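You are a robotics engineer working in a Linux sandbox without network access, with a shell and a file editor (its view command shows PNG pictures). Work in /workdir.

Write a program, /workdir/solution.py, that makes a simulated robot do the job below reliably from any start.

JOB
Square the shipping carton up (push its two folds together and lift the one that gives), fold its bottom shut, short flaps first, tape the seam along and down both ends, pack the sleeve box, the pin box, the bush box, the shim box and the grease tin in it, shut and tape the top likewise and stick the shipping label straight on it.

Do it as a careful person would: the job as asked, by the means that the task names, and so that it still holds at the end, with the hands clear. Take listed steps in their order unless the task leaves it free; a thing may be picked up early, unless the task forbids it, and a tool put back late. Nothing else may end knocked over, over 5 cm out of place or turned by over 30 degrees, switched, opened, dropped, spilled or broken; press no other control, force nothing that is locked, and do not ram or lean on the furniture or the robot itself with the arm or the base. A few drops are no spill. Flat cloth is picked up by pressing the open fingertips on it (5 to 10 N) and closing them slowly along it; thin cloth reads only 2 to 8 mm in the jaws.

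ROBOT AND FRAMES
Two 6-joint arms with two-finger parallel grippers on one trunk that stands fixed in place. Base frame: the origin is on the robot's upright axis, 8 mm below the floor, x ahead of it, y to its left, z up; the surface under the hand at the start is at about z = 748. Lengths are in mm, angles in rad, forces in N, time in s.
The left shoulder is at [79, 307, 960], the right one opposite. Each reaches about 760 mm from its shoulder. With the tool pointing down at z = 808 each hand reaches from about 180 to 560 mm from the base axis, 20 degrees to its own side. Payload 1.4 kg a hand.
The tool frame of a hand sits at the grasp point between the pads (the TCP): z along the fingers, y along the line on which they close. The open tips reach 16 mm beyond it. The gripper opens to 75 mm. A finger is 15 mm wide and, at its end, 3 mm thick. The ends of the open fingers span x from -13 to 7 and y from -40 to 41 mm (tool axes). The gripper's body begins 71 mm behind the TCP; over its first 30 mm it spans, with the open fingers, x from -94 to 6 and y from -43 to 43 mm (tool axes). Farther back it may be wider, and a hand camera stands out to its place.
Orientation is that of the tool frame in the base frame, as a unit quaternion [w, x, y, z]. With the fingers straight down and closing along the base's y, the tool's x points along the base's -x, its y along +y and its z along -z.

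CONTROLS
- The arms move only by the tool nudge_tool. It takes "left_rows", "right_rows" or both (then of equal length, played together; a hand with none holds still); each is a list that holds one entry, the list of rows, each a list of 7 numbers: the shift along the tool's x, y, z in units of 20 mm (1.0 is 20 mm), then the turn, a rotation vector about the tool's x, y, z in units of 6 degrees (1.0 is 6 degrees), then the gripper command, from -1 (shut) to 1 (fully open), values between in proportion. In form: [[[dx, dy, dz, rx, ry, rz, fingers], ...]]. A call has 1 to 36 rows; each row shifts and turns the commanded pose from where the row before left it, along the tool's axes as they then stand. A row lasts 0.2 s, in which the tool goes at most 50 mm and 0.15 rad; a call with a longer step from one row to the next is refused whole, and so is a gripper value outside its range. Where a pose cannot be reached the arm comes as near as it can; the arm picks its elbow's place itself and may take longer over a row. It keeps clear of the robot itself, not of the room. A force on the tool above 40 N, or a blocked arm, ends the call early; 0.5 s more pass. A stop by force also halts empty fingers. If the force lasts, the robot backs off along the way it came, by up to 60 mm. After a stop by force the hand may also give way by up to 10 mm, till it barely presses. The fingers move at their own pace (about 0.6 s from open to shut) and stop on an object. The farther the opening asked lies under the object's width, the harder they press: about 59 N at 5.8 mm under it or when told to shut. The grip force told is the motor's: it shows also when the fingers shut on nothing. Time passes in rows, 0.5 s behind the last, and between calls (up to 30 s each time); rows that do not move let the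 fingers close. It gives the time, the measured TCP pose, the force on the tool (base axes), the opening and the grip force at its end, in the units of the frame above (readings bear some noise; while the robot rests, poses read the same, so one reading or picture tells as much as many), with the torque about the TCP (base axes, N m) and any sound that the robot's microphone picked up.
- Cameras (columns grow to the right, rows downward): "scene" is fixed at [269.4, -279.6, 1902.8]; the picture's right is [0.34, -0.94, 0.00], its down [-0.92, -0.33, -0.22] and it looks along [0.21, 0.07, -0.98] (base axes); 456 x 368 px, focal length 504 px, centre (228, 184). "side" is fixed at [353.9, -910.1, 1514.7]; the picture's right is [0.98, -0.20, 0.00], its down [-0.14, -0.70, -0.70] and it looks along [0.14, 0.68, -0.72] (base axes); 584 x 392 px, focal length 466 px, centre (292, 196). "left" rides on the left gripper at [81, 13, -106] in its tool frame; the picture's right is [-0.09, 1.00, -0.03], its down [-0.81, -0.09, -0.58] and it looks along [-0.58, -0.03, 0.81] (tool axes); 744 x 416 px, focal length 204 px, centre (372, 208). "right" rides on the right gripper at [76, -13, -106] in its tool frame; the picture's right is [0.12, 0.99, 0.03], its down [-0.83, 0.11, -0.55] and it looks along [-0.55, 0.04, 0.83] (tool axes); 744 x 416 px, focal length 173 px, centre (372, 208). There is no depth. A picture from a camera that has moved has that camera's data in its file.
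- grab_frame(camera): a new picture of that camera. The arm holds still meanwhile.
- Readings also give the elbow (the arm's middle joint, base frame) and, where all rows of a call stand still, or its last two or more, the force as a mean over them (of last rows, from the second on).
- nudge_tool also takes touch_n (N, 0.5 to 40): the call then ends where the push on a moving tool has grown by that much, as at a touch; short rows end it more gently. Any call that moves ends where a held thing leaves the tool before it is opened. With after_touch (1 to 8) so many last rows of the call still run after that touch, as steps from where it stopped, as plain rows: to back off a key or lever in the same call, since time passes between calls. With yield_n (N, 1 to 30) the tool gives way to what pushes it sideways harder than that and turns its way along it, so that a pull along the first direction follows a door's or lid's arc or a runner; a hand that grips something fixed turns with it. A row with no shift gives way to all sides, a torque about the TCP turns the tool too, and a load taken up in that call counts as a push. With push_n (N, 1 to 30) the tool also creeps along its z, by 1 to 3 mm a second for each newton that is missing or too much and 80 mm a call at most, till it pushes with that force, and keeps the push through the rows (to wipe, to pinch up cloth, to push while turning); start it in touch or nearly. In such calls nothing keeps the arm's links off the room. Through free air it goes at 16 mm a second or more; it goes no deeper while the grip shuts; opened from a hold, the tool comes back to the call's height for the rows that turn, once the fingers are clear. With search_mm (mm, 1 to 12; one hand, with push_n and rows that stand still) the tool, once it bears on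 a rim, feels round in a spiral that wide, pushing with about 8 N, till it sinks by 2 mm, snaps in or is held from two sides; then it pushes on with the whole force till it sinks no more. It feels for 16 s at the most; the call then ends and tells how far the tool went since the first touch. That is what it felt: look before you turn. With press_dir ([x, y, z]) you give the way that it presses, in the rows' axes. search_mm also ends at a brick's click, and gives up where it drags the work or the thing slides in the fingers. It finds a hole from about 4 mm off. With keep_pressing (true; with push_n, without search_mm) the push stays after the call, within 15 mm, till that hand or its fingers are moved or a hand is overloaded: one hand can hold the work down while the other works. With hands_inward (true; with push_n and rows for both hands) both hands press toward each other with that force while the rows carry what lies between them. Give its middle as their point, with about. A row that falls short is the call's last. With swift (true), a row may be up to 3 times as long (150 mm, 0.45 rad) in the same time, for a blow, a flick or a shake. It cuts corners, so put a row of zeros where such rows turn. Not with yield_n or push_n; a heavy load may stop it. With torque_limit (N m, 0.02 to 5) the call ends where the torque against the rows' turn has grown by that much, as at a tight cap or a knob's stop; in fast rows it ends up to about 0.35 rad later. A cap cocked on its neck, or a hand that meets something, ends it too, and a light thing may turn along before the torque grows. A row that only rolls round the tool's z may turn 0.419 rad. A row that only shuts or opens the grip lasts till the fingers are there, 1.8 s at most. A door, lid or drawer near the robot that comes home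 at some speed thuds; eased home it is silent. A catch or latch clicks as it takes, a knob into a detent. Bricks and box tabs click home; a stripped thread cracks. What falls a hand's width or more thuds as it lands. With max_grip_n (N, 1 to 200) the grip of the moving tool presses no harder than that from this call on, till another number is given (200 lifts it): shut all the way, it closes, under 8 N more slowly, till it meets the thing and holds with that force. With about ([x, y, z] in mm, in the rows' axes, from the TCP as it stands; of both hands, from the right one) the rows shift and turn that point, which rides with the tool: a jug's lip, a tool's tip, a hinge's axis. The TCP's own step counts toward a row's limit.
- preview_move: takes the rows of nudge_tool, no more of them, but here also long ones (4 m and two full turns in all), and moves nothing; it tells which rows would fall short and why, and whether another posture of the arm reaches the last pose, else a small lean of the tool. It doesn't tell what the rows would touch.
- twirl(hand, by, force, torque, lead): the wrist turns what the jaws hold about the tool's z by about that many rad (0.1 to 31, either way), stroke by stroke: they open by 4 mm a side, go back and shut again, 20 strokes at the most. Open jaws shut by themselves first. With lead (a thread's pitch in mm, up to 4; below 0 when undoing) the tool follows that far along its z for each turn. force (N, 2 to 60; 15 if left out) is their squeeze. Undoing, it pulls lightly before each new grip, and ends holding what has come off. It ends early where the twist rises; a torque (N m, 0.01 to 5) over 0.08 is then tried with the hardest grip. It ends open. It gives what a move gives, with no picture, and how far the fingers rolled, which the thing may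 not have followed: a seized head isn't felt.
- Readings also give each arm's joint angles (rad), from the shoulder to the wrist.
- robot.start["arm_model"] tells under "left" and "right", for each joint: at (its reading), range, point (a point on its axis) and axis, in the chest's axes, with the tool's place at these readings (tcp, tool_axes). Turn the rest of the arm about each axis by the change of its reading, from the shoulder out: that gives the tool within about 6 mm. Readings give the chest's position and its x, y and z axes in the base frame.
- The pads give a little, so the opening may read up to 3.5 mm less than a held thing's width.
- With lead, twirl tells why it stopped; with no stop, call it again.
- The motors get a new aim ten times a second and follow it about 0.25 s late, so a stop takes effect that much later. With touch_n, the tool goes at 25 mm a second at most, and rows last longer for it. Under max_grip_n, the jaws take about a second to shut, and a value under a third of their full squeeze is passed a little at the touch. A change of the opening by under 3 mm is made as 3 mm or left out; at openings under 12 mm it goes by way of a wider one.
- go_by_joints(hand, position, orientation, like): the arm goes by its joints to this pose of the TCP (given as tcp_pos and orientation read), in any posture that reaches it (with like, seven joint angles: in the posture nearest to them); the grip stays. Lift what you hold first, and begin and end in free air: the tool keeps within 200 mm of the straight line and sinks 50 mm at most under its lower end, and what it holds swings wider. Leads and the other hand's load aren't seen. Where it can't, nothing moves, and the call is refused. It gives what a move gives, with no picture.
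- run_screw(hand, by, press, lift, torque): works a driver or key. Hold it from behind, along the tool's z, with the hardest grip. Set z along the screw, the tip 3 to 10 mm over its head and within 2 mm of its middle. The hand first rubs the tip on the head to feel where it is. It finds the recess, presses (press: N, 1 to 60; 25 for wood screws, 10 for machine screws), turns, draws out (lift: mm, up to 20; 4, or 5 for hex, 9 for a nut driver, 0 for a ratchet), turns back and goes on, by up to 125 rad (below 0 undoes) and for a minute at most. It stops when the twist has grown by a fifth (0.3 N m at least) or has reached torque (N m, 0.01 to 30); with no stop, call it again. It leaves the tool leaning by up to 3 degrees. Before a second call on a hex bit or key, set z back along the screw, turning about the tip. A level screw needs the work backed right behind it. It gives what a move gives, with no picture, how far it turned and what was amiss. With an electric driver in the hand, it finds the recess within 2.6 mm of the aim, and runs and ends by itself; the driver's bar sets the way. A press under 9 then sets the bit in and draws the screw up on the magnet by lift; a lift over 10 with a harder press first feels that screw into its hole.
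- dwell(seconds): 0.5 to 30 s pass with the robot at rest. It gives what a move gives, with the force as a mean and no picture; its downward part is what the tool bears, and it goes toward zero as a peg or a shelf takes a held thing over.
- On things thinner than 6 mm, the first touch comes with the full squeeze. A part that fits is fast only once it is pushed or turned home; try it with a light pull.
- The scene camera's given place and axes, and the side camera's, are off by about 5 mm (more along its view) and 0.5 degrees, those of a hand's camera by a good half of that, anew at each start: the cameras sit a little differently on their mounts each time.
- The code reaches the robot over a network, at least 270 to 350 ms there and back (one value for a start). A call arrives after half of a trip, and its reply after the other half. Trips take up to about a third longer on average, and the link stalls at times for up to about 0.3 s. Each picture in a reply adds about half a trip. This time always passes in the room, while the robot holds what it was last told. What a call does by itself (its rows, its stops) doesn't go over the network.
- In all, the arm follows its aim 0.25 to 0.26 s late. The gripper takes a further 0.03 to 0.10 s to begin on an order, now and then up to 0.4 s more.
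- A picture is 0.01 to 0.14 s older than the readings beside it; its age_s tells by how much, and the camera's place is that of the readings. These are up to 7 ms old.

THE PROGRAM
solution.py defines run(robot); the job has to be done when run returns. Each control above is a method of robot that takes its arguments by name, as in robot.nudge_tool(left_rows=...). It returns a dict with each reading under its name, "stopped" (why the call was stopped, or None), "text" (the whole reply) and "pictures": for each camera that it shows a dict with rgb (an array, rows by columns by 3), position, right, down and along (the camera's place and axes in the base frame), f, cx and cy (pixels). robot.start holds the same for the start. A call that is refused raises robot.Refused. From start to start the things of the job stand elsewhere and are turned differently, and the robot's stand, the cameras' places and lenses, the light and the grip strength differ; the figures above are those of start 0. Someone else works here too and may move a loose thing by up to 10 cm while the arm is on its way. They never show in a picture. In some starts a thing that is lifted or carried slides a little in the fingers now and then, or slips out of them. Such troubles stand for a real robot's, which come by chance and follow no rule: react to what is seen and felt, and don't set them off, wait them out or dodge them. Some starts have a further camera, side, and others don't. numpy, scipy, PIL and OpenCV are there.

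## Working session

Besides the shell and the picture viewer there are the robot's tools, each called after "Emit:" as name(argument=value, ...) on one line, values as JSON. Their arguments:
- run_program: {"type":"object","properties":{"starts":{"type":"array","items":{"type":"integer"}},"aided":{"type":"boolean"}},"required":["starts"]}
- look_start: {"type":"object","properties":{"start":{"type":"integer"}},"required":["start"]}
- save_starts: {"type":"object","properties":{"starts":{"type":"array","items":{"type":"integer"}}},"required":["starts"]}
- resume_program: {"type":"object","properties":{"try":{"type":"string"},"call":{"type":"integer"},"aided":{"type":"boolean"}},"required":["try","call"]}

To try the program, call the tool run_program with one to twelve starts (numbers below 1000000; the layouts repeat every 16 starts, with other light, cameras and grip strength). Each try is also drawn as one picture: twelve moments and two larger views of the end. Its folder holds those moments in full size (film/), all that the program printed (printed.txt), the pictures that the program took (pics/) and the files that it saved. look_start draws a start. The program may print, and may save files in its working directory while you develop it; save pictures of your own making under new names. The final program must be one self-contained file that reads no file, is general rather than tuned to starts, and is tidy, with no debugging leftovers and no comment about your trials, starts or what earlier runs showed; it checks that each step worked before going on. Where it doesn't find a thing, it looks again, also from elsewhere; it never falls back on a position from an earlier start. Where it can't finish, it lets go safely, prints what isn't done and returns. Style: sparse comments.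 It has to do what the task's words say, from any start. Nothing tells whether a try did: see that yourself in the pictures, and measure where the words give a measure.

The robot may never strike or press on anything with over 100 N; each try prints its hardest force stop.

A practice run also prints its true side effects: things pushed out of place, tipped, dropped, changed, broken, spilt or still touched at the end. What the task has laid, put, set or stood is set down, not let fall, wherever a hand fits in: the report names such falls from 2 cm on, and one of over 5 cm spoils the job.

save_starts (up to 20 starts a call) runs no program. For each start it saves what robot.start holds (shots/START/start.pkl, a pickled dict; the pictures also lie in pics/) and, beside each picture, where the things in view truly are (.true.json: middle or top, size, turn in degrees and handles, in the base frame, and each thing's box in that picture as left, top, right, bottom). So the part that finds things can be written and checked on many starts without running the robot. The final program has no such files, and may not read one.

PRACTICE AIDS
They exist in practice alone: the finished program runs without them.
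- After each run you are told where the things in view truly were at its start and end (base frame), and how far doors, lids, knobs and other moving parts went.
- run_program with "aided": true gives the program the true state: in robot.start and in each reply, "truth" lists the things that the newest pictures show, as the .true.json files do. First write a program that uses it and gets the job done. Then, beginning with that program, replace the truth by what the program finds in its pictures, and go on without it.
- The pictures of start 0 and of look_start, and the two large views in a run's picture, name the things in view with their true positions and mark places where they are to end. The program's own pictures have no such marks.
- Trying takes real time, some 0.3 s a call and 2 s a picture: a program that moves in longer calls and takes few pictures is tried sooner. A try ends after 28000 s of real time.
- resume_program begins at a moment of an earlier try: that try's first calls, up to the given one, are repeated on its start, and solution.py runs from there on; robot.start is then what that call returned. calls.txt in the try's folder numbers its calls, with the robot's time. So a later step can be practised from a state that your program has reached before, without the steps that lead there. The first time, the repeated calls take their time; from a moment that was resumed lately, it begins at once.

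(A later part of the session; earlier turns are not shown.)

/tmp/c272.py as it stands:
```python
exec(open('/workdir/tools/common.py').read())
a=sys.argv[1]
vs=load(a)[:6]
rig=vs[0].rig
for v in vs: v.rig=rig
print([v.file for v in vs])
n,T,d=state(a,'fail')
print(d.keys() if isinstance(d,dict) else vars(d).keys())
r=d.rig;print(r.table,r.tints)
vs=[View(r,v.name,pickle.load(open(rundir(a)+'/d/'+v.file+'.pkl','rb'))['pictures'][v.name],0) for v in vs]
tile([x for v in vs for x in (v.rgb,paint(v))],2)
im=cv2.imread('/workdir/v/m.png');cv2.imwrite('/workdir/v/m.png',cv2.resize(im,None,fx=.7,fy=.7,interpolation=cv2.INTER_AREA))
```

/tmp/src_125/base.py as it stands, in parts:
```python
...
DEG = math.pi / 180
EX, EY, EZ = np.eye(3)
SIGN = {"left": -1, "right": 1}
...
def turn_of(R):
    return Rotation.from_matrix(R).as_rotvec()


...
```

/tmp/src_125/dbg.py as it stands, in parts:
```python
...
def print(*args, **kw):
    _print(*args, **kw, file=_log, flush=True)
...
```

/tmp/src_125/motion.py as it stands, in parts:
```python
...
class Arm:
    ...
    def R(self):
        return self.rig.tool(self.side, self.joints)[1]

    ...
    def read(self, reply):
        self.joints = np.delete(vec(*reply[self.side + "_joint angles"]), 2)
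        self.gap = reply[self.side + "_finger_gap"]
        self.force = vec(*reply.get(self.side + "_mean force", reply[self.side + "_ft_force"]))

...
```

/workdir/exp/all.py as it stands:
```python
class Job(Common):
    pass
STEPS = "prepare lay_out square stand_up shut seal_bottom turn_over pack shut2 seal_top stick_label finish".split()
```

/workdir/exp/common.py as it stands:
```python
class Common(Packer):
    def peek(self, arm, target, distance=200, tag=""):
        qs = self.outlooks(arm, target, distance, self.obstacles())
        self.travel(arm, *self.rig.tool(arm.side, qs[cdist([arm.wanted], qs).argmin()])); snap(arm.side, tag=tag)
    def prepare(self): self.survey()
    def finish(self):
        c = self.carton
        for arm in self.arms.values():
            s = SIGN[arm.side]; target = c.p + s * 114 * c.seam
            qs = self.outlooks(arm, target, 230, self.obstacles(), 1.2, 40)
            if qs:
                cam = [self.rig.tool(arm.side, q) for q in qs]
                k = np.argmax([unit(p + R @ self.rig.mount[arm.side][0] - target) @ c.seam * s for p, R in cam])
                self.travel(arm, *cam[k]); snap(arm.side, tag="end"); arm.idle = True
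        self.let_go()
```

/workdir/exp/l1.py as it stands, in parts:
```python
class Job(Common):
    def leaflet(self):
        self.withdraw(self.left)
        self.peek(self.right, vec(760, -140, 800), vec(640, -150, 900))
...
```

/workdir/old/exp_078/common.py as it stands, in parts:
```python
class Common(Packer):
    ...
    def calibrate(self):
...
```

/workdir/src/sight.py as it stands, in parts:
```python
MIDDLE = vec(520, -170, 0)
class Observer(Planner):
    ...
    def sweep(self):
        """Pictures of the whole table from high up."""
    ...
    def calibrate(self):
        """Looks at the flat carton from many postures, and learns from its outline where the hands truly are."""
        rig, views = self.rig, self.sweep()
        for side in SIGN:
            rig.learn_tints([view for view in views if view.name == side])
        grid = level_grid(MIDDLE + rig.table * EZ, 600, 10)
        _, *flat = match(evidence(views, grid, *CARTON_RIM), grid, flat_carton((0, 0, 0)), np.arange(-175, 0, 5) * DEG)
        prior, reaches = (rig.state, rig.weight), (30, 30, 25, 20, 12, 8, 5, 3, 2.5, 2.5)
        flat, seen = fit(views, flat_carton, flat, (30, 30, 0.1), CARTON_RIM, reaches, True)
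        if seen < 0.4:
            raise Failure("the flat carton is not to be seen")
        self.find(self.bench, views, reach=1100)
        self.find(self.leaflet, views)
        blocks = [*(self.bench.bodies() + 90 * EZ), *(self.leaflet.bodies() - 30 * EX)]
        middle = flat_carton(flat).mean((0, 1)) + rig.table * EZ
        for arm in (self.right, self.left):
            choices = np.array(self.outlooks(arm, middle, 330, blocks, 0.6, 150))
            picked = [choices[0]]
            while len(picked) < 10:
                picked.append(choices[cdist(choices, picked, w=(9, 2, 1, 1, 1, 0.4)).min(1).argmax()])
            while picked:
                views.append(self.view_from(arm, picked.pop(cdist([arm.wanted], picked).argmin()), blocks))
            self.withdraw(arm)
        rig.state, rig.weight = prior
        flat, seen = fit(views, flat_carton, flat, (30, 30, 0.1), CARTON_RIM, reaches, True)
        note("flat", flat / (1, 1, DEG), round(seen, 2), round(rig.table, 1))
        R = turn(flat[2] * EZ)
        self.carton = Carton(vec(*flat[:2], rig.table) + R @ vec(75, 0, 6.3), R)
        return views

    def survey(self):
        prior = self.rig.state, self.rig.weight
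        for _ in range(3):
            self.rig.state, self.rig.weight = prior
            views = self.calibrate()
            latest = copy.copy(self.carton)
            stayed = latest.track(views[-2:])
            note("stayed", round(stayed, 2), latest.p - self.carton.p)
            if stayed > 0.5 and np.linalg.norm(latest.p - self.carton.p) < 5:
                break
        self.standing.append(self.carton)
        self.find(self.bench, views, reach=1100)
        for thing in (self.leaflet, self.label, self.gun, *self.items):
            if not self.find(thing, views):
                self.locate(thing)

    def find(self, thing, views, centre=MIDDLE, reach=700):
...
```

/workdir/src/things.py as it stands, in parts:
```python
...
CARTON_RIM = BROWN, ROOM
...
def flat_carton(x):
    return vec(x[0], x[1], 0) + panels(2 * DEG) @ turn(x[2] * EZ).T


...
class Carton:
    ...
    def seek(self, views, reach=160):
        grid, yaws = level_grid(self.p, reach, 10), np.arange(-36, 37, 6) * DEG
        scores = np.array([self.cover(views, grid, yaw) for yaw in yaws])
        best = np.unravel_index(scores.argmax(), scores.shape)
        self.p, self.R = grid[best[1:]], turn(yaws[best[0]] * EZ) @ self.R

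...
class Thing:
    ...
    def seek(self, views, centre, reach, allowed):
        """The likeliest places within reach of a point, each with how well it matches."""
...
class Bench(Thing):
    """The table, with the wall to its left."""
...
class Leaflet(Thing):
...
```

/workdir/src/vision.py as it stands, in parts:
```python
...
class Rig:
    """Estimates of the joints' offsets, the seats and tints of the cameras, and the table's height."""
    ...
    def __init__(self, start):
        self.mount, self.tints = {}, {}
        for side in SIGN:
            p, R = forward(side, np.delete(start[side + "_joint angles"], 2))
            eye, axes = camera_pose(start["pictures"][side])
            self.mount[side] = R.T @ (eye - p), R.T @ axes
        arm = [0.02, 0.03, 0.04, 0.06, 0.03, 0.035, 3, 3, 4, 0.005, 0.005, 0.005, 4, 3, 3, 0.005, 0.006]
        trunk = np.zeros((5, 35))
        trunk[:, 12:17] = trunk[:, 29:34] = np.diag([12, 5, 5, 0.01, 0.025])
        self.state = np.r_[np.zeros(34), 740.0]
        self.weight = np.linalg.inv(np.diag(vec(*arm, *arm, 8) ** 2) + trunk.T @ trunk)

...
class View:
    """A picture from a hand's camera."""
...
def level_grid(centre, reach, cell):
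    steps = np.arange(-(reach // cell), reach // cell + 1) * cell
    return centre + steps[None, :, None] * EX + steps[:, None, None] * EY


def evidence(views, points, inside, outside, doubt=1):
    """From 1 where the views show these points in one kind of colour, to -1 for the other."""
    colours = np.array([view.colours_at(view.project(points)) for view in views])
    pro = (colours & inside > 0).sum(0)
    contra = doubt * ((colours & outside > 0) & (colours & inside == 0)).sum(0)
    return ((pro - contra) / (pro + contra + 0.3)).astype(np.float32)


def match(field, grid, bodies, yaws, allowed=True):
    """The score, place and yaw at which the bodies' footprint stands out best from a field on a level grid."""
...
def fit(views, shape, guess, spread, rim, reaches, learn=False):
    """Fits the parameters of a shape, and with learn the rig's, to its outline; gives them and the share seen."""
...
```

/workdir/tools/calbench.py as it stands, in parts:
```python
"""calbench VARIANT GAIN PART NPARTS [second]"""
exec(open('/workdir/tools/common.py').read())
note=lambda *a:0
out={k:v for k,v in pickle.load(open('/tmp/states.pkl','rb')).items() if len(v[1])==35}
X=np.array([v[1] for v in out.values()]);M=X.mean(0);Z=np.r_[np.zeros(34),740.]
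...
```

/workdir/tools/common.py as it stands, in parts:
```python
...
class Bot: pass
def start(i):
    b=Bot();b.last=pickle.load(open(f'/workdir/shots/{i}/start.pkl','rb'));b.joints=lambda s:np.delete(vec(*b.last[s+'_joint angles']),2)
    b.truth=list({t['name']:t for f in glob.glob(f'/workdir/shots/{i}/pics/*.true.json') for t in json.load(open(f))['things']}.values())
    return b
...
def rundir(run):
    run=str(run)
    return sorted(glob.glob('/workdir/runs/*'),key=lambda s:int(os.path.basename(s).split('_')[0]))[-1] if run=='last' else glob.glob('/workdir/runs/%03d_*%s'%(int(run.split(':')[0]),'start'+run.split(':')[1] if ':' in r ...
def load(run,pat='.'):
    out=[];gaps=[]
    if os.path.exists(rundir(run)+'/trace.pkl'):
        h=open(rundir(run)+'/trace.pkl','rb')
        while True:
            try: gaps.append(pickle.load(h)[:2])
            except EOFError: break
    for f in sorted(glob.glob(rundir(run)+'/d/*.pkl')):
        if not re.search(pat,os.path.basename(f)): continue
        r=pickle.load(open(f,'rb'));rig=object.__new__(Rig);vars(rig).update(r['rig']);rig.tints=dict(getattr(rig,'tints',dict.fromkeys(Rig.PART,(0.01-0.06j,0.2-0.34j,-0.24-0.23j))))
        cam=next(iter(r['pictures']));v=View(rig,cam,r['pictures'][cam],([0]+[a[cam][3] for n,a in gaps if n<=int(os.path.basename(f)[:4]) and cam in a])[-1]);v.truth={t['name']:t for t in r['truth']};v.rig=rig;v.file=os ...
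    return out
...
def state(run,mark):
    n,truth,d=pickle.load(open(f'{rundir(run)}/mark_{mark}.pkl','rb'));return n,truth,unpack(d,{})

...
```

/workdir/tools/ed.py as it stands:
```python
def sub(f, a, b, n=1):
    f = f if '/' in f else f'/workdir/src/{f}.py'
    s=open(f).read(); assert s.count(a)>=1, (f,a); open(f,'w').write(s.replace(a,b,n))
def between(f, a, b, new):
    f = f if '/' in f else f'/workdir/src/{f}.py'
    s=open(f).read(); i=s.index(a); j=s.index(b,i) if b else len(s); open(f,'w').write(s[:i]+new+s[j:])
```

```bash
cd /workdir && grep "  table\|  leaflet" runs/127_start276/log.txt runs/12*_start{260,244,228,212}/log.txt 2>/dev/null; export OMP_NUM_THREADS=1; timeout 550 python3 tools/calbench.py B,C 2.6 0 2 > /tmp/cb0.txt & timeout 550 python3 tools/calbench.py B,C 2.6 1 2 > /tmp/cb1.txt; wait; grep -h BAD /tmp/cb0.txt /tmp/cb1.txt; cat /tmp/cb?.txt | awk '{print $3}' | sort -n | head -8 | xargs
```

```text
runs/127_start276/log.txt:  table [ 506.  -282.7    0.2] 0.37 0.36 1.000 
runs/127_start276/log.txt:  leaflet [ 786.  -300.8  -89.6] 0.62 0.90 1.000 
runs/127_start276/log.txt:  table [ 705.7 -282.4   -0. ] 0.35 0.56 1.000 
runs/127_start276/log.txt:  leaflet [ 783.2 -301.3  -90.4] 0.64 0.92 1.000 
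runs/126_start260/log.txt:  table [ 708.2 -275.8   -0. ] 0.48 0.76 1.000 
runs/126_start260/log.txt:  leaflet [ 783.9 -300.7  -89.8] 0.62 0.90 1.000 
runs/126_start260/log.txt:  table [ 705.2 -279.4    0.2] 0.45 0.73 1.000 
runs/126_start260/log.txt:  leaflet [ 782.8 -300.9  -89.8] 0.65 0.94 1.000 
runs/120_start244/log.txt:  table [ 707.7 -279.6   -0.2] 0.52 0.72 1.000
runs/120_start244/log.txt:  leaflet [ 785.1 -300.3  -90. ] 0.63 0.89 1.000
runs/120_start244/log.txt:  table [ 705.4 -279.5    0.2] 0.48 0.72 1.000
runs/120_start244/log.txt:  leaflet [ 783.  -298.4  -89.7] 0.65 0.94 1.000
127:283 B 0.66 7 0 2 258 BAD | C 0.95 5 1 11 10
100:80 B 0.54 169 88 127 288 BAD | C 0.54 169 88 128 287 BAD
119:235 B 0.72 0 1 177 2 BAD | C 0.94 5 0 2 4
127:276 B 0.92 12 0 198 9 BAD | C 0.91 12 0 199 9 BAD
0.54 0.66 0.72 0.73 0.87 0.87 0.88 0.88
```

```bash
cd /workdir && cat src/things.py
```

```text
CARD, LENGTH, WIDTH, FLAP, INSET = 3.7, 220.0, 150.0, 76.4, 3.0
HALF_HEIGHT = (48.1, 44.1, 48.1, 44.1)
CARTON_RIM = BROWN, ROOM
TOPPLE = 48 * DEG


def panels(opening, flaps=np.zeros((2, 4))):
    """Walls and flaps, seen from the front wall's outer middle: x along it, y to the top, z to the back wall."""
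    side = WIDTH * vec(math.cos(opening), 0, math.sin(opening))
    a, b = vec(-LENGTH / 2, 0, CARD), vec(LENGTH / 2, 0, CARD)
    creases = [a, b, b + side, a + side, a]
    bodies = []
    for k, half in enumerate(HALF_HEIGHT):
        run = creases[k + 1] - creases[k]
        along = unit(run)
        out = vec(along[2], 0, -along[0])
        bodies.append(block(creases[k] - half * EY, run, 2 * half * EY, CARD * out))
        for end, angles in zip((-EY, EY), flaps):
            c, s = math.cos(angles[k]), math.sin(angles[k])
            face = s * end + c * out
            bodies.append(block(creases[k] + INSET * along + half * end + CARD / 2 * (out - face),
                                run - 2 * INSET * along, FLAP * (c * end - s * out), CARD * face))
    return np.array(bodies)


def flat_carton(x):
    return vec(x[0], x[1], 0) + panels(2 * DEG) @ turn(x[2] * EZ).T


def on_flap(hinge, angle, radius, off):
    (_, middle, out), c, s = hinge, math.cos(angle * DEG), math.sin(angle * DEG)
    return middle + radius * (c * EZ - s * out) + (CARD / 2 + off) * (s * EZ + c * out)


class Carton:
    """Its middle and axes (as in panels), its opening and its flaps: bottom, top by front, right, back, left."""

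    def __init__(self, p, R, opening=2):
        self.p, self.R, self.opening, self.flaps = p, R, opening * DEG, np.zeros((2, 4))

    def bodies(self, opening=None, flaps=None):
        own = panels(self.opening if opening is None else opening, self.flaps if flaps is None else flaps)
        return self.p + (own - own[::3].mean((0, 1))) @ self.R.T

    def solid(self):
        bodies = self.bodies()
        return np.insert(np.linspace(bodies[:, :4:2], bodies[:, 4::2], 7).reshape(-1, 3), 3, 4, axis=1)

    def origin(self):
        return self.bodies()[0].mean(0) - CARD / 2 * self.R[:, 2]

    @property
    def lying(self):
        return abs(self.R[2, 1]) < 0.5

    @property
    def upper(self):
        return int(self.R[2, 1] > 0)

    @property
    def seam(self):
        """The long direction, to the right."""
        return self.R[:, 0] * np.sign(-self.R[1, 0])

    @property
    def ahead(self):
        return cross(EZ, self.seam)

    def placed(self, x, y, heading, table, tip=0):
        """The same carton, tipped away (degrees) and set down elsewhere."""
        other = copy.copy(self)
        other.R = turn(self.turn_to(heading) * EZ) @ turn(-tip * DEG * self.seam) @ self.R
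        other.p = vec(x, y, table + self.p[2] - other.bodies()[..., 2].min())
        return other

    def opened(self, degrees):
        other = copy.copy(self)
        other.opening = degrees * DEG
        other.p = self.p + self.origin() - other.origin()
        return other

    def turn_to(self, heading):
        return wrap(heading * DEG - math.atan2(self.ahead[1], self.ahead[0]))

    def hinge(self, toward):
        """The number of the upper flap that faces this way, its crease's point nearest the middle, and its normal."""
        walls = self.bodies()[::3]
        k = int(np.argmax((walls[:, 1] - walls[:, 0]) @ toward))
        out = unit(walls[k, 1] - walls[k, 0])
        return k, self.p + (walls[k].mean(0) - self.p) @ out * out + HALF_HEIGHT[k] * EZ, out

    def reveals(self, view, points):
        """Which points inside show through the open top, even where its flaps lean in."""
        mouth = points + (view.p - points) * (self.p[2] + 120 - points[..., 2:]) / (view.p - points)[..., 2:]
        return (np.abs((mouth - self.p) @ self.R[:, ::2]) < (75, 50)).all(-1)

    def check_flap(self, views, number):
        """Takes an upper flap to stand as far up as the views show card beyond the carton's outline."""
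        beyond, flaps = [~view.mask(self.bodies()) for view in views], self.flaps.copy()
        for angle in np.arange(flaps[self.upper, number], -0.1, -0.3)[2:]:
            flaps[self.upper, number] = angle
            flap = self.bodies(flaps=flaps)[3 * number + 1 + self.upper]
            colours = np.concatenate([view.colours[view.mask([flap]) & part] for view, part in zip(views, beyond)])
            if np.count_nonzero(colours & BROWN) > 0.65 * np.count_nonzero(colours & (BROWN | ROOM | PALE)) + 40:
                self.flaps = flaps.copy()

    def cover(self, views, places, yaw=0.0):
        """From 1 where the views show card wherever the carton would be, with its middle at these places, to -1."""
        points = 0.92 * (self.solid()[:, :3] - self.p) @ turn(yaw * EZ).T
        found = evidence(views, places[..., None, :] + points, *CARTON_RIM, 2)
        return found.sum(-1) / (np.abs(found).sum(-1) + 10)

    def seek(self, views, reach=160):
        grid, yaws = level_grid(self.p, reach, 10), np.arange(-36, 37, 6) * DEG
        scores = np.array([self.cover(views, grid, yaw) for yaw in yaws])
        best = np.unravel_index(scores.argmax(), scores.shape)
        self.p, self.R = grid[best[1:]], turn(yaws[best[0]] * EZ) @ self.R

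    def track(self, views, opening=0.05, flaps=0.0):
        def shape(x):
            bodies = (self.bodies(x[3], x[4:].reshape(2, 4)) - self.p) @ turn(x[2] * EZ).T
            return bodies + (x[0], x[1], -bodies[..., 2].min())

        guess = np.r_[self.p[:2], 0, self.opening, self.flaps.ravel()]
        spread = np.r_[15, 15, 0.15, opening, np.ravel(flaps + 0 * self.flaps)] + 1e-3
        x, seen = fit(views, shape, guess, spread, CARTON_RIM, (20, 14, 9, 6, 4, 2.5, 2.5))
        self.p = shape(x)[::3].mean((0, 1)) + views[0].rig.table * EZ
        self.R, self.opening, self.flaps = turn(x[2] * EZ) @ self.R, x[3], x[4:].reshape(2, 4)
        return seen


def cuboid(x, y, z):
    low, high = np.transpose([x, y, z])
    return low + CORNERS * (high - low)


def cylinder(x, y, radius, z):
    angles = np.arange(20) * math.pi / 10
    return np.array([(x + radius * math.cos(a), y + radius * math.sin(a), end) for a in angles for end in z])


class Thing:
    """A rigid thing on the table. Its shape is what the arms keep off, its looks are what the cameras find."""

    grip, cell, ground, scale, guesses, astray, awkward_holds = 200, 5, TABLE | BROWN, 1.0, 1, False, None
    shaded = backdrop = 0
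    fallen = on_edge = False

    def bodies(self):
        return self.p + self.scale * np.array(self.shape) @ self.R.T

    def solid(self):
        return placed(self.balls, self.p, self.R)

    def moved(self, p, R):
        other = copy.copy(self)
        other.p, other.R = p, R
        return other

    def postures(self):
        return [self]

    def laid(self, p, R):
        """The thing as it is let go at this place; one that stands on its edge leans enough to settle flat."""
        if not self.on_edge:
            return self.moved(p, R)
        return self.moved(p + self.width / 2 * math.sin(TOPPLE) * EZ, R @ turn(TOPPLE * EX))

    def held(self, hold, opening, up=0):
        return self.p + self.R @ hold[0] + up * EZ, self.R @ hold[1], opening

    def field(self, views, points):
        return evidence(views, points, self.colour, self.ground, 2)

    def aspects(self):
        return [self.looks]

    def best_fit(self, views, shape, *settings):
        return max((fit(views, functools.partial(shape, looks), *settings) for looks in self.aspects()),
                   key=lambda found: found[1])

    def seat(self, view, p, R, hold):
        """How the thing sits between the fingers of the tool at this pose."""
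        def slid(x):
            axes = hold[1] @ turn(x[2] * EY)
            return hold[0] + axes @ (x[0], 0, x[1]), axes

        def shape(looks, x):
            point, axes = slid(x)
            return [p - view.rig.table * EZ + (self.scale * body - point) @ axes @ R.T for body in looks]

        rim = self.colour | self.shaded & ~self.backdrop, self.ground | ROOM | PALE
        x, seen = self.best_fit([view], shape, (0, 0, 0), (6, 6, self.play), rim, (25, 18, 12, 7, 4, 3))
        note("  seat", x / (1, 1, DEG), round(seen, 2))
        slide = np.abs(x) / (1, 1, DEG)
        return slid(x) if seen > 0.3 + np.linalg.norm(slide) / 45 and (slide > (3, 4, 2.5)).any() else hold

    def top(self):
        low, high = self.looks[0].min(0), self.looks[0].max(0)
        return self.p + self.scale / 2 * (low + high + level_grid(EZ, 0.7, 0.14) * (high - low)) @ self.R.T

    def seek(self, views, centre, reach, allowed):
        """The likeliest places within reach of a point, each with how well it matches."""
        table = views[0].rig.table
        grid = level_grid(vec(*centre[:2], table + self.level), reach, self.cell)
        field, free = self.field(views, grid), [allowed(row) for row in grid]
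        for yaws in np.array_split(self.yaws, self.guesses):
            score, x, y, yaw = match(field, grid, self.looks, yaws * DEG, free)
            guess = self.moved(vec(x, y, table), turn(yaw * EZ))
            guess.scale = 1.0
            yield score, guess

    def track(self, views, growth=0.0):
        """Refines the place by the outline, and tells which share of that is seen."""
        def shape(looks, x):
            return [vec(x[0], x[1], 0) + x[3] * body @ (turn(x[2] * EZ) @ self.R).T for body in looks]

        x, seen = self.best_fit(views, shape, (*self.p[:2], 0, self.scale), (8, 8, 0.13, growth + 1e-4),
                                (self.colour | self.shaded, self.ground), (14, 10, 7, 5, 3.5, 2.5))
        self.p, self.R = vec(x[0], x[1], views[0].rig.table), turn(x[2] * EZ) @ self.R
        self.scale = np.clip(x[3], 0.91, 1.09)
        return seen - 2 * abs(x[3] - self.scale)


class Bench(Thing):
    """The table, with the wall to its left."""

    name, colour, ground, level, cell, yaws = "table", TABLE, ROOM | DARK | PALE, 0, 15, range(-20, 21, 2)
    looks = [cuboid((-350, 350), (-700, 700), (-25, 0))]
    shape = looks + [cuboid((-1000, 350), (900, 1000), (0, 900))]

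    def inland(self, points):
        return ((350, 700) - np.abs((points - self.p) @ self.R)[..., :2]).min(-1)


class Leaflet(Thing):
    name, colour, ground, level, cell, yaws = "leaflet", PALE, ROOM, 8, 10, range(-130, -49, 4)
    looks = [block(vec(-213, 0, 0), 426 * EX, vec(0, 152, 264), vec(0, 2.6, -1.5))]
    shape = looks + [cuboid((-213, 213), (25, 400), (0, 40))]


class Label(Thing):
    """The label on its feeder; it stands out toward -y."""

    name, colour, ground, level, cell, yaws = "label", PALE, ROOM | BROWN | DARK, 75, 4, range(-150, -29, 6)
    looks = [cuboid((-38, 38), (-57, 57), (75, 75.5))]
    shape = [cuboid((-60, 60), (-33, 85), (0, 75)), cuboid((-38, 38), (-57, -30), (73, 77))]

    def field(self, views, points):
        return (super().field(views, points) + evidence(views, points - 65 * EZ, DARK, TABLE | BROWN | PALE, 0.5)) / 2


ROLLER, HANDLE = vec(141.5, -50.5, 29), vec(-50, -17.5, 24)


class Gun(Thing):
    name, colour, level, yaws, guesses, weight = "tape gun", RED | ORANGE | YELLOW, 29, range(-180, 180, 6), 6, 4.1
    shaded, width, wide, play, holds = BROWN, 22, 60, 6 * DEG, ((20, -180, -32), (42, 180, 32))
    looks = [cuboid((-153, -27), (-28, -7), (10, 48)), cylinder(35, 7, 55, (4, 54)),
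             block(vec(76, 43, 5), vec(66, -76, 0), vec(0.4, 0.3, 0), 48 * EZ)]
    shape = ([cuboid((-153, -18), (-29, -6), (0, 48)), cuboid((80, 154), (-62, -17), (0, 55))]
             + [vec(35, 7, 0) + cuboid((-55, 55), (-23, 23), (0, 57)) @ turn(a * DEG * EZ).T for a in (0, 45, 90, 135)])
    balls = np.vstack([np.linspace((-140, -17, 29, 22), (-30, -17, 29, 22), 5),
                       [(*point, 18)
                        for point in cylinder(35, 7, 38, (19, 40)).reshape(10, 4, 3)[:, :2].reshape(-1, 3)],
                       [(x, y, z, 10) for x, y in ((141.5, -50.5), (122, -34), (100, -25)) for z in (12, 29, 46)]])

    def track(self, views, *doubts):
        seen = super().track(views, *doubts)
        handle = self.p + np.linspace((-145, -17.5, 29), (-60, -17.5, 29), 12) @ self.R.T
        return seen * (1 + evidence(views, handle, RED | ORANGE, YELLOW | self.ground).mean()) / 2

    @staticmethod
    def hold(tilt, heading, lean=0):
        return HANDLE, hand(EX, 20, lean, 180) if heading > 0 else hand(EX, tilt, lean)


class Item(Thing):
    grip, level, cell, play, holds = 15, 15, 3, DEG, ((-20, -180, -14), (48, 180, 14))
    backdrop, awkward_holds = BROWN | GREY, ((-25, -180, -22), (58, 180, 22))

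    def __init__(self, name, size, hue, weight):
        self.name, self.hue, self.colour, self.weight = name, hue, hue | PALE, weight
        self.shaded = BROWN if hue & (YELLOW | ORANGE) else GREY * (hue == PALE)
        self.labelled = size[0] != size[1] and hue != PALE
        self.form = (CORNERS - 0.5 if size[0] != size[1] else cylinder(0, 0, 0.5, (-0.5, 0.5))) * size
        self.stand([0, 1, 2])

    def stand(self, axes):
        """Has the item's own axes lie along, across and upright."""
        size = self.usual_size = np.ptp(self.form, axis=0)[axes].round()
        self.on_edge, self.round = axes[2] != 2, size[0] == size[1]
        self.yaws, self.guesses = ([0], 1) if self.round else (range(0, 180, 9), 4)
        self.shape, self.looks = [(CORNERS - (0.5, 0.5, 0)) * size], [self.form[:, axes] + size[2] / 2 * EZ]
        return self

    def postures(self):
        return [copy.copy(self).stand(axes) for axes in ([0, 1, 2], [0, 2, 1], [1, 2, 0])[:3 if self.fallen else 1]]

    @property
    def size(self):
        return self.scale * self.usual_size

    @property
    def width(self):
        return self.size[1]

    @property
    def wide(self):
        return min(75, self.width + 22)

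    @property
    def balls(self):
        radius = self.size[2] / 2
        grid = [np.linspace(-1, 1, 2 + int(length / 30)) * (length / 2 - 0.7 * radius) for length in self.size[:2]]
        return np.array([(x, y, radius, radius) for x in grid[0] for y in grid[1]])

    def aspects(self):
        """The whole, and the top alone: shaded sides may pass for the table."""
        return self.looks, [self.looks[0] * (1, 1, 0.02) + 0.98 * self.usual_size[2] * EZ]

    def field(self, views, points):
        body = evidence(views, points, self.colour, YELLOW | ORANGE | RED | BLUE | self.ground, 1.5)
        weight = np.maximum(body + 0.3, 0.01)
        tinted = cv2.blur(weight * evidence(views, points, self.hue, PALE), (15, 15)) / cv2.blur(weight, (15, 15))
        usual = np.clip(tinted, -0.15, 0.85 if self.fallen else -0.15) if self.labelled else 0.85
        return np.minimum(body, 2.2 - 3 * np.abs(tinted - usual))

    def hold(self, tilt, heading, lean=0, offset=0):
        ahead = level(heading if self.round else 180 * (heading > 0))
        R = hand(ahead, tilt, lean)
        point = (self.size[2] - 6 - abs(lean) / 5) * EZ + offset * (self.size[0] - self.size[1]) / 3.3 * ahead
        return point - R @ vec(-1, 0, 8), R


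def goods():
    return [Item("shim box", (60, 44, 26), BLUE, 0.7), Item("grease tin", (50, 50, 30), RED | ORANGE, 0.7),
            Item("sleeve box", (86, 52, 28), YELLOW, 2.0), Item("pin box", (86, 44, 28), ORANGE | RED, 2.0),
            Item("bush box", (66, 52, 32), PALE, 2.0)]
```

```bash
cd /workdir && sed -i "s/'fail'/'lay_out'/" /tmp/c272.py && OMP_NUM_THREADS=1 python3 /tmp/c272.py 127:276 | tail -1; python3 - <<'E'
import cv2
im=cv2.imread('/workdir/v/m.png');cv2.imwrite('/workdir/v/m.png',cv2.resize(im,None,fx=.7,fy=.7,interpolation=cv2.INTER_AREA))
E
grep -n "bench" src/*.py | cut -c1-200
```

```text
742.7014632963948 {'left': ((0.023372650146484375-0.13008737564086914j), (0.21352362632751465-0.5215158462524414j), (-0.20484161376953125-0.13202619552612305j)), 'right': ((0.03693723678588867-0.08023214340209961j), (0.22382545471191406-0.39253807067871094j), (-0.1950392723083496-0.10381507873535156j))}
src/handle.py:26:        return [*self.bench.bodies(), *self.leaflet.bodies(), *self.label.bodies()]
src/handle.py:57:                yield (self.bench.inland(p + R @ carton.p) - 84) / 15
src/handle.py:173:        others, near = Room(self.obstacles(thing, self.bench)), near or thing
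src/handle.py:186:            yield (self.bench.inland(goal.bodies()).min() - 3) / 20
src/job.py:682:        far = max(0, 77 - self.bench.inland(vec(400, -170, 0)))
src/sight.py:7:        self.bench, self.leaflet, self.label, self.gun, self.items = Bench(), Leaflet(), Label(), Gun(), goods()
src/sight.py:86:        self.find(self.bench, views, reach=1100)
src/sight.py:88:        blocks = [*(self.bench.bodies() + 90 * EZ), *(self.leaflet.bodies() - 30 * EX)]
src/sight.py:116:        self.find(self.bench, views, reach=1100)
src/sight.py:123:            if thing is self.bench:
src/sight.py:126:            return (others.distances(balls) > 0) & (self.bench.inland(points) > 0)
src/sight.py:135:        found = score > 0.15 and seen > 0.28 or thing is self.bench
```

View /workdir/v/m.png

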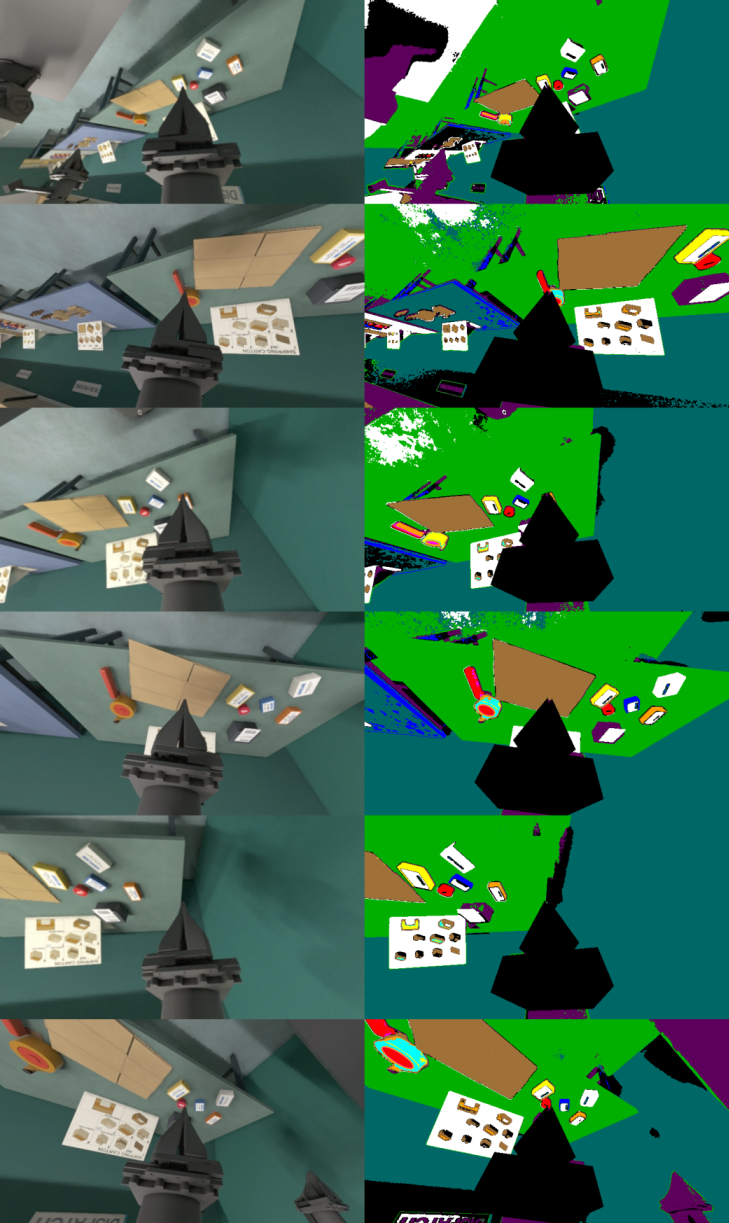

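```bash
cd /workdir && python3 - <<'E'
exec(open('/workdir/tools/ed.py').read())
sub('sight','''        _, *flat = match(evidence(views, grid, *CARTON_RIM), grid, flat_carton((0, 0, 0)), np.arange(-175, 0, 5) * DEG)
        prior, reaches = (rig.state, rig.weight), (30, 30, 25, 20, 12, 8, 5, 3, 2.5, 2.5)
''','''        _, *flat = max(match(evidence(views[k::2], grid, *CARTON_RIM), grid, flat_carton((0, 0, 0)),
                             np.arange(-175, 0, 5) * DEG) for k in (0, 1))
        prior, reaches = (rig.state, rig.weight), (50, 40, 30, 25, 20, 12, 8, 5, 3, 2.5, 2.5)
''')
sub('sight','''            if thing is self.bench:
                return [True]
''','')
sub('things','''    def inland(self, points):
''','''    def seek(self, views, centre, reach, allowed):
        """The floor before it may have the same colour, so places farther off are tried, too."""
        for least in (450, 550, 650):
            yield from super().seek(views, centre, reach, lambda points: points[:, 0] > least)

    def inland(self, points):
''')
E
cat > tools/calbench2.py <<'E'
"""calbench2 GAIN PART NPARTS: the real calibrate() on recorded pictures, with other arm errors"""
exec(open('/workdir/tools/common.py').read())
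note=lambda *a:0
out={k:v for k,v in pickle.load(open('/tmp/states.pkl','rb')).items() if len(v[1])==35}
X=np.array([v[1] for v in out.values()]);M=X.mean(0);Z=np.r_[np.zeros(34),740.]
gain,part,parts=float(sys.argv[1]),int(sys.argv[2]),int(sys.argv[3])
W=Rig(start(0).last).weight
for i,(s,(a,x)) in enumerate(out.items()):
    if i%parts!=part: continue
    rs=[pickle.load(open(f,'rb')) for f in sorted(glob.glob(rundir(a)+'/d/*.pkl'))[:26]]
    J=state(a,'lay_out')[2];chance=np.random.default_rng(i+int(gain*1000))
    err=x-Z
    if gain: err=np.r_[(X[chance.integers(len(X))]-M)[:17],(X[chance.integers(len(X))]-M)[17:]]*gain+M-Z
    rig=object.__new__(Rig);vars(rig).update(copy.deepcopy(rs[0]['rig']));rig.state=x-err;rig.weight=W;rig.tints={}
    feed=iter([(c,p) for r in rs for c,p in r['pictures'].items()]);nxt=lambda *a:View(rig,*next(feed),0)
    O=object.__new__(Observer);O.rig=rig;O.standing=[];O.bench,O.leaflet,O.items=Bench(),Leaflet(),[];O.left=O.right=Bot();O.left.load=None;O.left.wanted=np.zeros(6)
    first=[]
    O.sweep=lambda:[nxt() for _ in range(6)];O.view_from=nxt;O.withdraw=lambda *a:0
    O.outlooks=lambda *a:first.append((O.bench.p,O.leaflet.p,a[1])) or np.random.rand(20,6)
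    t0=time.process_time()
    try: views=O.calibrate()
    except Failure as e: print(a,'BAD',e);continue
    O.find(O.bench,views,reach=1100)
    d=lambda p,q:np.linalg.norm((p-q)[:2])
    e=[d(first[0][2],J.carton.p),d(first[0][0],J.bench.p),d(first[0][1],J.leaflet.p),d(O.carton.p,J.carton.p),abs(turn_of(O.carton.R@J.carton.R.T)[2]/DEG),d(O.bench.p,J.bench.p),np.abs(rig.state-x)[[3,4,5,20,21,22]].max()/DEG]
    print(a,' '.join(f'{v:.1f}' for v in e),f't {time.process_time()-t0:.0f}',' BAD' if (np.array(e)>(30,40,40,20,3,30,1.5)).any() else '',flush=True)
E
export OMP_NUM_THREADS=1; timeout 570 python3 tools/calbench2.py 2 0 2 > /tmp/cb0.txt & timeout 570 python3 tools/calbench2.py 2 1 2 > /tmp/cb1.txt; wait; cat /tmp/cb?.txt | wc -l; grep -h BAD /tmp/cb0.txt /tmp/cb1.txt; head -5 /tmp/cb0.txt
```

```text
73
119:236 182.2 215.4 308.0 121.4 87.4 276.6 4.3 t 4  BAD
127:271 BAD the flat carton is not to be seen
98:51 9.9 6.3 9.8 9.9 0.1 9.7 0.1 t 4 
98:61 2.2 6.6 5.4 3.9 0.1 3.9 0.1 t 4 
99:65 10.7 10.9 10.2 3.6 0.0 3.2 0.1 t 4 
99:73 5.6 3.5 4.1 2.4 0.0 3.4 0.3 t 4 
99:78 5.1 6.9 8.3 4.7 0.0 4.9 0.1 t 4 
```

```bash
cd /workdir && python3 - <<'E'
exec(open('/workdir/tools/ed.py').read())
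sub('vision','''            self.mount[side] = R.T @ (eye - p), R.T @ axes
        arm = [''','''            self.mount[side] = R.T @ (eye - p), R.T @ axes
        self.forget()

    def forget(self):
        arm = [''')
sub('sight','''        rig, views = self.rig, self.sweep()
        for side in SIGN:
''','''        def learn(guess):
            rig.forget()
            reaches = 50, 40, 30, 25, 20, 12, 8, 5, 3, 2.5, 2.5
            return fit(views, flat_carton, guess, (30, 30, 0.1), CARTON_RIM, reaches, True)

        self.rig.forget()
        rig, views = self.rig, self.sweep()
        for side in SIGN:
''')
between('sight','''        grid = level_grid(MIDDLE + rig.table * EZ, 600, 10)''','''        if seen < 0.4:''','''        grid, yaws = level_grid(MIDDLE + rig.table * EZ, 600, 10), np.arange(-175, 0, 5) * DEG
        guesses = [match(evidence(some, grid, *CARTON_RIM), grid, flat_carton((0, 0, 0)), yaws)[1:]
                   for some in (views, views[::2], views[1::2])]
        flat, seen = learn(max(guesses, key=lambda guess: learn(guess)[1]))
''')
sub('sight','''        rig.state, rig.weight = prior
        flat, seen = fit(views, flat_carton, flat, (30, 30, 0.1), CARTON_RIM, reaches, True)
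''','''        flat, seen = learn(flat)
''')
sub('sight','''        prior = self.rig.state, self.rig.weight
        for _ in range(3):
            self.rig.state, self.rig.weight = prior
''','''        for _ in range(3):
''')
E
cat tools/ed.py; sed -n '/def calibrate/,/def find/p' src/sight.py
```

```text
def sub(f, a, b, n=1):
    f = f if '/' in f else f'/workdir/src/{f}.py'
    s=open(f).read(); assert s.count(a)>=1, (f,a); open(f,'w').write(s.replace(a,b,n))
def between(f, a, b, new):
    f = f if '/' in f else f'/workdir/src/{f}.py'
    s=open(f).read(); i=s.index(a); j=s.index(b,i) if b else len(s); open(f,'w').write(s[:i]+new+s[j:])
    def calibrate(self):
        """Looks at the flat carton from many postures, and learns from its outline where the hands truly are."""
        def learn(guess):
            rig.forget()
            reaches = 50, 40, 30, 25, 20, 12, 8, 5, 3, 2.5, 2.5
            return fit(views, flat_carton, guess, (30, 30, 0.1), CARTON_RIM, reaches, True)

        self.rig.forget()
        rig, views = self.rig, self.sweep()
        for side in SIGN:
            rig.learn_tints([view for view in views if view.name == side])
        grid, yaws = level_grid(MIDDLE + rig.table * EZ, 600, 10), np.arange(-175, 0, 5) * DEG
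        guesses = [match(evidence(some, grid, *CARTON_RIM), grid, flat_carton((0, 0, 0)), yaws)[1:]
                   for some in (views, views[::2], views[1::2])]
        flat, seen = learn(max(guesses, key=lambda guess: learn(guess)[1]))
        if seen < 0.4:
            raise Failure("the flat carton is not to be seen")
        self.find(self.bench, views, reach=1100)
        self.find(self.leaflet, views)
        blocks = [*(self.bench.bodies() + 90 * EZ), *(self.leaflet.bodies() - 30 * EX)]
        middle = flat_carton(flat).mean((0, 1)) + rig.table * EZ
        for arm in (self.right, self.left):
            choices = np.array(self.outlooks(arm, middle, 330, blocks, 0.6, 150))
            picked = [choices[0]]
            while len(picked) < 10:
                picked.append(choices[cdist(choices, picked, w=(9, 2, 1, 1, 1, 0.4)).min(1).argmax()])
            while picked:
                views.append(self.view_from(arm, picked.pop(cdist([arm.wanted], picked).argmin()), blocks))
            self.withdraw(arm)
        flat, seen = learn(flat)
        note("flat", flat / (1, 1, DEG), round(seen, 2), round(rig.table, 1))
        R = turn(flat[2] * EZ)
        self.carton = Carton(vec(*flat[:2], rig.table) + R @ vec(75, 0, 6.3), R)
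        return views

    def survey(self):
        for _ in range(3):
            views = self.calibrate()
            latest = copy.copy(self.carton)
            stayed = latest.track(views[-2:])
            note("stayed", round(stayed, 2), latest.p - self.carton.p)
            if stayed > 0.5 and np.linalg.norm(latest.p - self.carton.p) < 5:
                break
        self.standing.append(self.carton)
        self.find(self.bench, views, reach=1100)
        for thing in (self.leaflet, self.label, self.gun, *self.items):
            if not self.find(thing, views):
                self.locate(thing)

    def find(self, thing, views, centre=MIDDLE, reach=700):
```

```bash
cd /workdir && cat src/main.py; python3 - <<'E'
exec(open('/workdir/tools/ed.py').read())
sub('/workdir/tools/calbench2.py',"rig.state=x-err;rig.weight=W;rig.tints={}","rig.forget=lambda:vars(rig).update(state=x-err,weight=W);rig.tints={}")
E
export OMP_NUM_THREADS=1; timeout 570 python3 tools/calbench2.py 2 0 2 > /tmp/cb0.txt & timeout 570 python3 tools/calbench2.py 2 1 2 > /tmp/cb1.txt; wait; cat /tmp/cb?.txt | wc -l; grep -h BAD /tmp/cb0.txt /tmp/cb1.txt; head -3 /tmp/cb0.txt
```

```text
def run(robot):
    packer = Packer(robot)
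    steps = [("finding the things", packer.survey), ("clearing a place", packer.lay_out),
             ("squaring the carton", packer.square), ("standing it up", packer.stand_up),
             ("folding the bottom", packer.shut), ("taping the bottom", packer.seal_bottom),
             ("turning it over", packer.turn_over), ("packing", packer.pack), ("folding the top", packer.shut),
             ("taping the top", packer.seal_top), ("labelling", packer.stick_label)]
    for k, (_, step) in enumerate(steps):
        try:
            step()
            packer.anchor()
        except Exception as trouble:
            print(f"Stopped because {trouble}. Not done: {', '.join(name for name, _ in steps[k:])}.")
            break
    packer.let_go()
73
98:51 9.9 6.3 9.8 9.9 0.1 9.7 0.1 t 5 
98:61 2.2 6.6 5.4 3.9 0.1 3.9 0.1 t 6 
99:65 9.6 9.6 9.0 3.5 0.0 3.0 0.1 t 6 
```

```bash
cd /workdir && grep -n "heard\|snap\|rip" dry.py src/*.py | grep -v "snap(" | grep -v "grip" | cut -c1-190; ./build.py exp/all.py | tail -2; grep -n "" runs/127_start284/log.txt | grep -i "moved\|slipped\|SHORT\|not\|==" | cut -c1-170
```

```text
dry.py:8:snap=lambda *a,**k:0;evidence=lambda *a:np.ones(1)
dry.py:19:    heard=property(lambda s:11*['rip']+['snap'],lambda s,v:0)
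dry.py:61:            pickle.dump(J,open(key+step_name,'wb'));getattr(J,step_name.rstrip('2'))()
src/dbg.py:22:            s.sounds += [w for l in reply.get("text", "").split("\n") if l.startswith("heard") for w in l[7:].split(", ")]
src/dbg.py:57:    print(f"== {name} call {S.n} t {J.last['time_s']:.0f}", "".join("." if w == "rip" else f"({w})" for w in S.sounds)); S.sounds = []
src/dbg.py:73:            getattr(J, name.rstrip('2'))(); J.anchor(); mark(name)
src/job.py:537:            note(" ", tag, vec(r @ pull, r[2], r @ far), ang(), [l for l in self.last["text"].split("\n") if "heard" in l])
src/job.py:555:        self.heard, right.edge = [], roller_edge(right.hold)
src/job.py:556:        for attempt in attempts(lambda: self.heard, "the tape does not stick", 3):
src/job.py:588:        last_end = slice(len(self.heard), None)
src/job.py:595:        if 11 * "rip" + "snap" not in "".join(self.heard) or self.heard[last_end][-2:] != ["rip", "snap"]:
src/motion.py:86:        self.robot, self.last, self.heard = robot, robot.start, []
src/motion.py:109:            self.heard += re.findall(r"\b(?:rip|snap)\b", self.last["text"])
15:== prepare call 54 t 112 
27:MISSED the bush box has slipped out of the fingers
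34:MISSED the bush box has slipped out of the fingers
43:== lay_out call 137 t 276 
48:MISSED the grease tin has slipped out of the fingers
94:== square call 288 t 586 
100:== stand_up call 307 t 638 
121:== shut call 354 t 760 
128:MISSED the tape gun has moved
164:== seal_bottom call 473 t 1024 ...............(snap)
182:== turn_over call 527 t 1164 
189:MISSED the sleeve box has slipped out of the fingers
250:== pack call 752 t 1601 
261:hold the short flaps down [-52.   -5.5 -14.5  -5.3] 0.37 0.37 0r ball[-65, -34, -81]@[378, -254, 847] | 0.37 1r ball[-65, 34, -81]@[442, -240, 904] | 0.40 0r link
276:== shut2 call 805 t 1728 
305:cannot tape gunright -0.85
307:SHORT 876  row 13 (row 13: the arm would meet the robot's body; short by 15.0 mm and 0.035 rad)
313:MISSED the tape gun has moved
318:MISSED the tape gun has moved
324:MISSED the tape gun is not between the fingers
329:MISSED the tape gun has moved
334:MISSED the tape gun has moved
337:The tape gun is not back in its place: the tape gun has moved.
339:== seal_top call 966 t 2077 .................(snap)
344:== stick_label call 1006 t 2171 
345:== finish call 1017 t 2196 
```

```bash
cd /workdir && sed -n '9p;125,132p;160,164p;277,345p' runs/127_start284/log.txt | cut -c1-220; grep -i "tape gun\|side effect" runs/127_start284/text.txt | cut -c1-400 | tail
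```

```text
  tape gun [ 422.9 -691.8   39.1] 0.52 0.49 1.000 
watch [ 452.  -262.8  868.6] [-0.  -1.4] -0.7 90.1 [50. 88. 51. 89.] [0.75, 0.71, 0.72] w=90.2 in [463, -255, 906, -50] tilt 90
move the tape gun [  35.9 -167.8    0.   -21.9   80.9   97.5  180. ] 0.91 
  hover 0.32 [  1.3 -15.5   0. ]
MISSED the tape gun has moved
  guesses [[0.42, 0.02], [0.57, 0.36], [0.44, 0.02], [0.46, 0.03], [0.46, 0.04], [0.42, 0.02]]
  tape gun [ 393.7 -795.4  -77. ] 0.57 0.36 1.000 
move the tape gun [  25.5 -180.    -0.2   28.8  168.1   95.4  180. ] 0.87 
  hover 0.39 [ 5.5 -4.1  0. ]
move the tape gun [31.  0.  0.  0.  0.  0.] 0.92 
  seat [-1.2 -1.4  3.5] 0.71
  put [ 1.7 -1.8  0.7]
watch [ 449.5 -261.1  868.6] [-2.4  1.7] 0.5 89.9 [89. 90. 91. 90.] [0.87, 0.82, 0.71] w=90.0 in [461, -257, 906, -50] tilt 90
== seal_bottom call 473 t 1024 ...............(snap)
watch [ 412.2 -182.5  794. ] [-0.4  0.6] 0.1 90.0 [51. 88. 48. 88.] [0.96, 0.91] w=90.0 in [423, -177, 747, -72] tilt 90
move the carton [75.   0.  27.  70.  34.7  0.   0. ] 0.6 0.60 0l ball[88, 14, -120]@[290, -46, 773] | 0.60 1l ball[88, -14, -120]@[291, 7, 773] | 0.60 2l ball[88, -14, -120]@[319, 70, 773]
w=89.9 in [464, -251, 747, -49] tilt 90 [1.1 3.4 1.4] [-5.1  4.4 -3.1]
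watch [ 455.1 -257.8  794. ] [3.1 3.6] 0.5 90.1 [51. 88. 48. 88.] [0.7, 0.68, 0.67] w=89.9 in [464, -252, 747, -49] tilt 90
take the tape gun [180.] 0.98 
  hover 0.69 [2.8 1.7 0. ]
  down [-2.6  2.5 -2.9]
  took -0.2 [ 1.6 -1.7  0.9] [14.   0.3 19.6] tilt 0
tape the seam [ 57.   20.   56.7  50.   30.  -44.7  65.2 -39.8] 0.84 
  raised 36021 0.0 [ 1.9 -1.8  6.3] [13.3 -0.2 21.2] tilt 1
  seat [-5.9 -0.3  3.6] 0.62
  on [-118.1  -45.2   -0.7]  in [464, -252, 747, -49] tilt 90 ['heard: rip']
  (-126, -10) [-116.   -13.    -0.9]  in [464, -252, 747, -49] tilt 90 ['heard: rip']
  over [-77.3  21.    1.1]  in [464, -252, 747, -49] tilt 90 ['heard: rip']
  top [-79.6  13.7   1.2]  in [464, -252, 747, -49] tilt 90 ['heard: rip']
  (-80, 12) [-79.1  14.3  -0.5]  in [464, -252, 747, -49] tilt 90 []
  (-45, 12) [-52.2  13.5  -3. ]  in [464, -252, 747, -49] tilt 90 ['heard: rip']
  (0, 12) [ 1.2 12.  -3.6]  in [464, -252, 747, -49] tilt 90 ['heard: rip, rip, rip']
  (50, 12) [49.7 11.1 -3.6]  in [464, -252, 747, -49] tilt 90 ['heard: rip, rip, rip']
  (88, 12) [90.4  9.7 -1.1]  in [464, -252, 747, -49] tilt 90 ['heard: rip, rip']
  105 [104.3  11.1   1.5]  in [464, -252, 747, -49] tilt 90 ['heard: rip']
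  112 [122.2   4.    6.8]  in [464, -252, 747, -49] tilt 90 []
  119 [131.5  -5.4   5. ]  in [464, -252, 747, -49] tilt 90 []
  off [139.5 -22.3   2.2]  in [464, -252, 747, -49] tilt 90 []
  (126, np.float64(-19.28705486886463)) [123.2 -19.6  -2.8]  in [464, -252, 747, -49] tilt 90 ['heard: rip']
  (126, -34) [124.  -33.3  -0.9]  in [464, -252, 747, -49] tilt 90 ['heard: rip']
  (126, -47) [123.4 -46.   -0.2]  in [464, -252, 747, -49] tilt 90 ['heard: rip']
  cut [242.8 -43.5   2.5]  in [464, -252, 747, -49] tilt 90 ['heard: snap']
cannot tape gunright -0.85
move the tape gun [ 33.  -64.4   0.  -42.4 -92.7  -7.8  33.8 -48.6 -11.3] 0.91 
SHORT 876  row 13 (row 13: the arm would meet the robot's body; short by 15.0 mm and 0.035 rad)
travel again right True 115 42
  seat [-4.6 -4.5 -1.5] 0.63
  put [ 7.5 23.6 -5.9]
move the tape gun [ 33.  -59.8  -3.  -11.7  12.   -7. ] 0.72 
  hover 0.06 [-2.2  3.   0. ]
MISSED the tape gun has moved
  guesses [[0.44, 0.21], [0.4, 0.17], [0.41, 0.01], [0.5, 0.49], [0.42, 0.48], [0.41, 0.05]]
  tape gun [ 416.7 -668.8   44.7] 0.50 0.49 1.000 
move the tape gun [  29.3 -148.3   -7.6  -11.8   12.     0.9] 0.6 
  hover 0.02 [ -9.7 -12.    0. ]
MISSED the tape gun has moved
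  guesses [[0.42, 0.17], [0.35, 0.01], [0.33, 0.01], [0.49, 0.55], [0.41, 0.56], [0.38, 0.01]]
  tape gun [ 435.5 -649.8   45. ] 0.49 0.55 1.000 
move the tape gun [  28.5 -167.1   -6.2   -8.9   12.    -6.5] 0.63 
  hover 0.31 [11.6  6.6  0. ]
  down [-12.   31.9 -11. ]
MISSED the tape gun is not between the fingers
  guesses [[0.46, 0.08], [0.39, 0.04], [0.41, 0.02], [0.52, 0.5], [0.5, 0.51], [0.43, 0.02]]
  tape gun [ 477.7 -650.9   61.9] 0.52 0.50 1.000 
move the tape gun [ 24.3  33.3 -25.5  12.  -10.2   1.7] 0.34 0.34 5 value | 0.57 6r J3 | 0.75 7r J3
  hover 0.01 [ 8.6 -0.2  0. ]
MISSED the tape gun has moved
  guesses [[0.46, 0.28], [0.42, 0.03], [0.46, 0.01], [0.49, 0.64], [0.48, 0.62], [0.44, 0.02]]
  tape gun [ 492.5 -674.3   59.5] 0.49 0.64 1.000 
move the tape gun [ 42.  -67.6 -28.3  -5.1  -0.3  -5.2] 0.29 0.29 7r ball[-36, 37, -30]@[452, -685, 799] | 0.29 4r ball[-36, 37, -30]@[377, -684, 799] | 0.31 5 value
  hover 0.0 [0. 0. 0.]
MISSED the tape gun has moved
  guesses [[0.41, 0.22], [0.38, 0.02], [0.38, 0.03], [0.37, 0.63], [0.49, 0.63], [0.44, 0.03]]
  tape gun [ 550.7 -694.4   74.1] 0.49 0.63 1.000 
The tape gun is not back in its place: the tape gun has moved.
watch [ 455.7 -257.6  794. ] [0.6 0.2] -0.6 90.2 [92. 90. 86. 90.] [0.92, 0.88, 0.77] w=89.9 in [464, -252, 747, -49] tilt 90
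== seal_top call 966 t 2077 .................(snap)
stick the label on [71.5 -6.5 -0.1 21.9  7.8 83.9] 0.89 
  hover 0.86 [-0.4  3.5  0. ]
  bare 0.61 0.3
label 0.86 [ -0.4  -2.2 -99.9] 0.0
== stick_label call 1006 t 2171 
== finish call 1017 t 2196 
```

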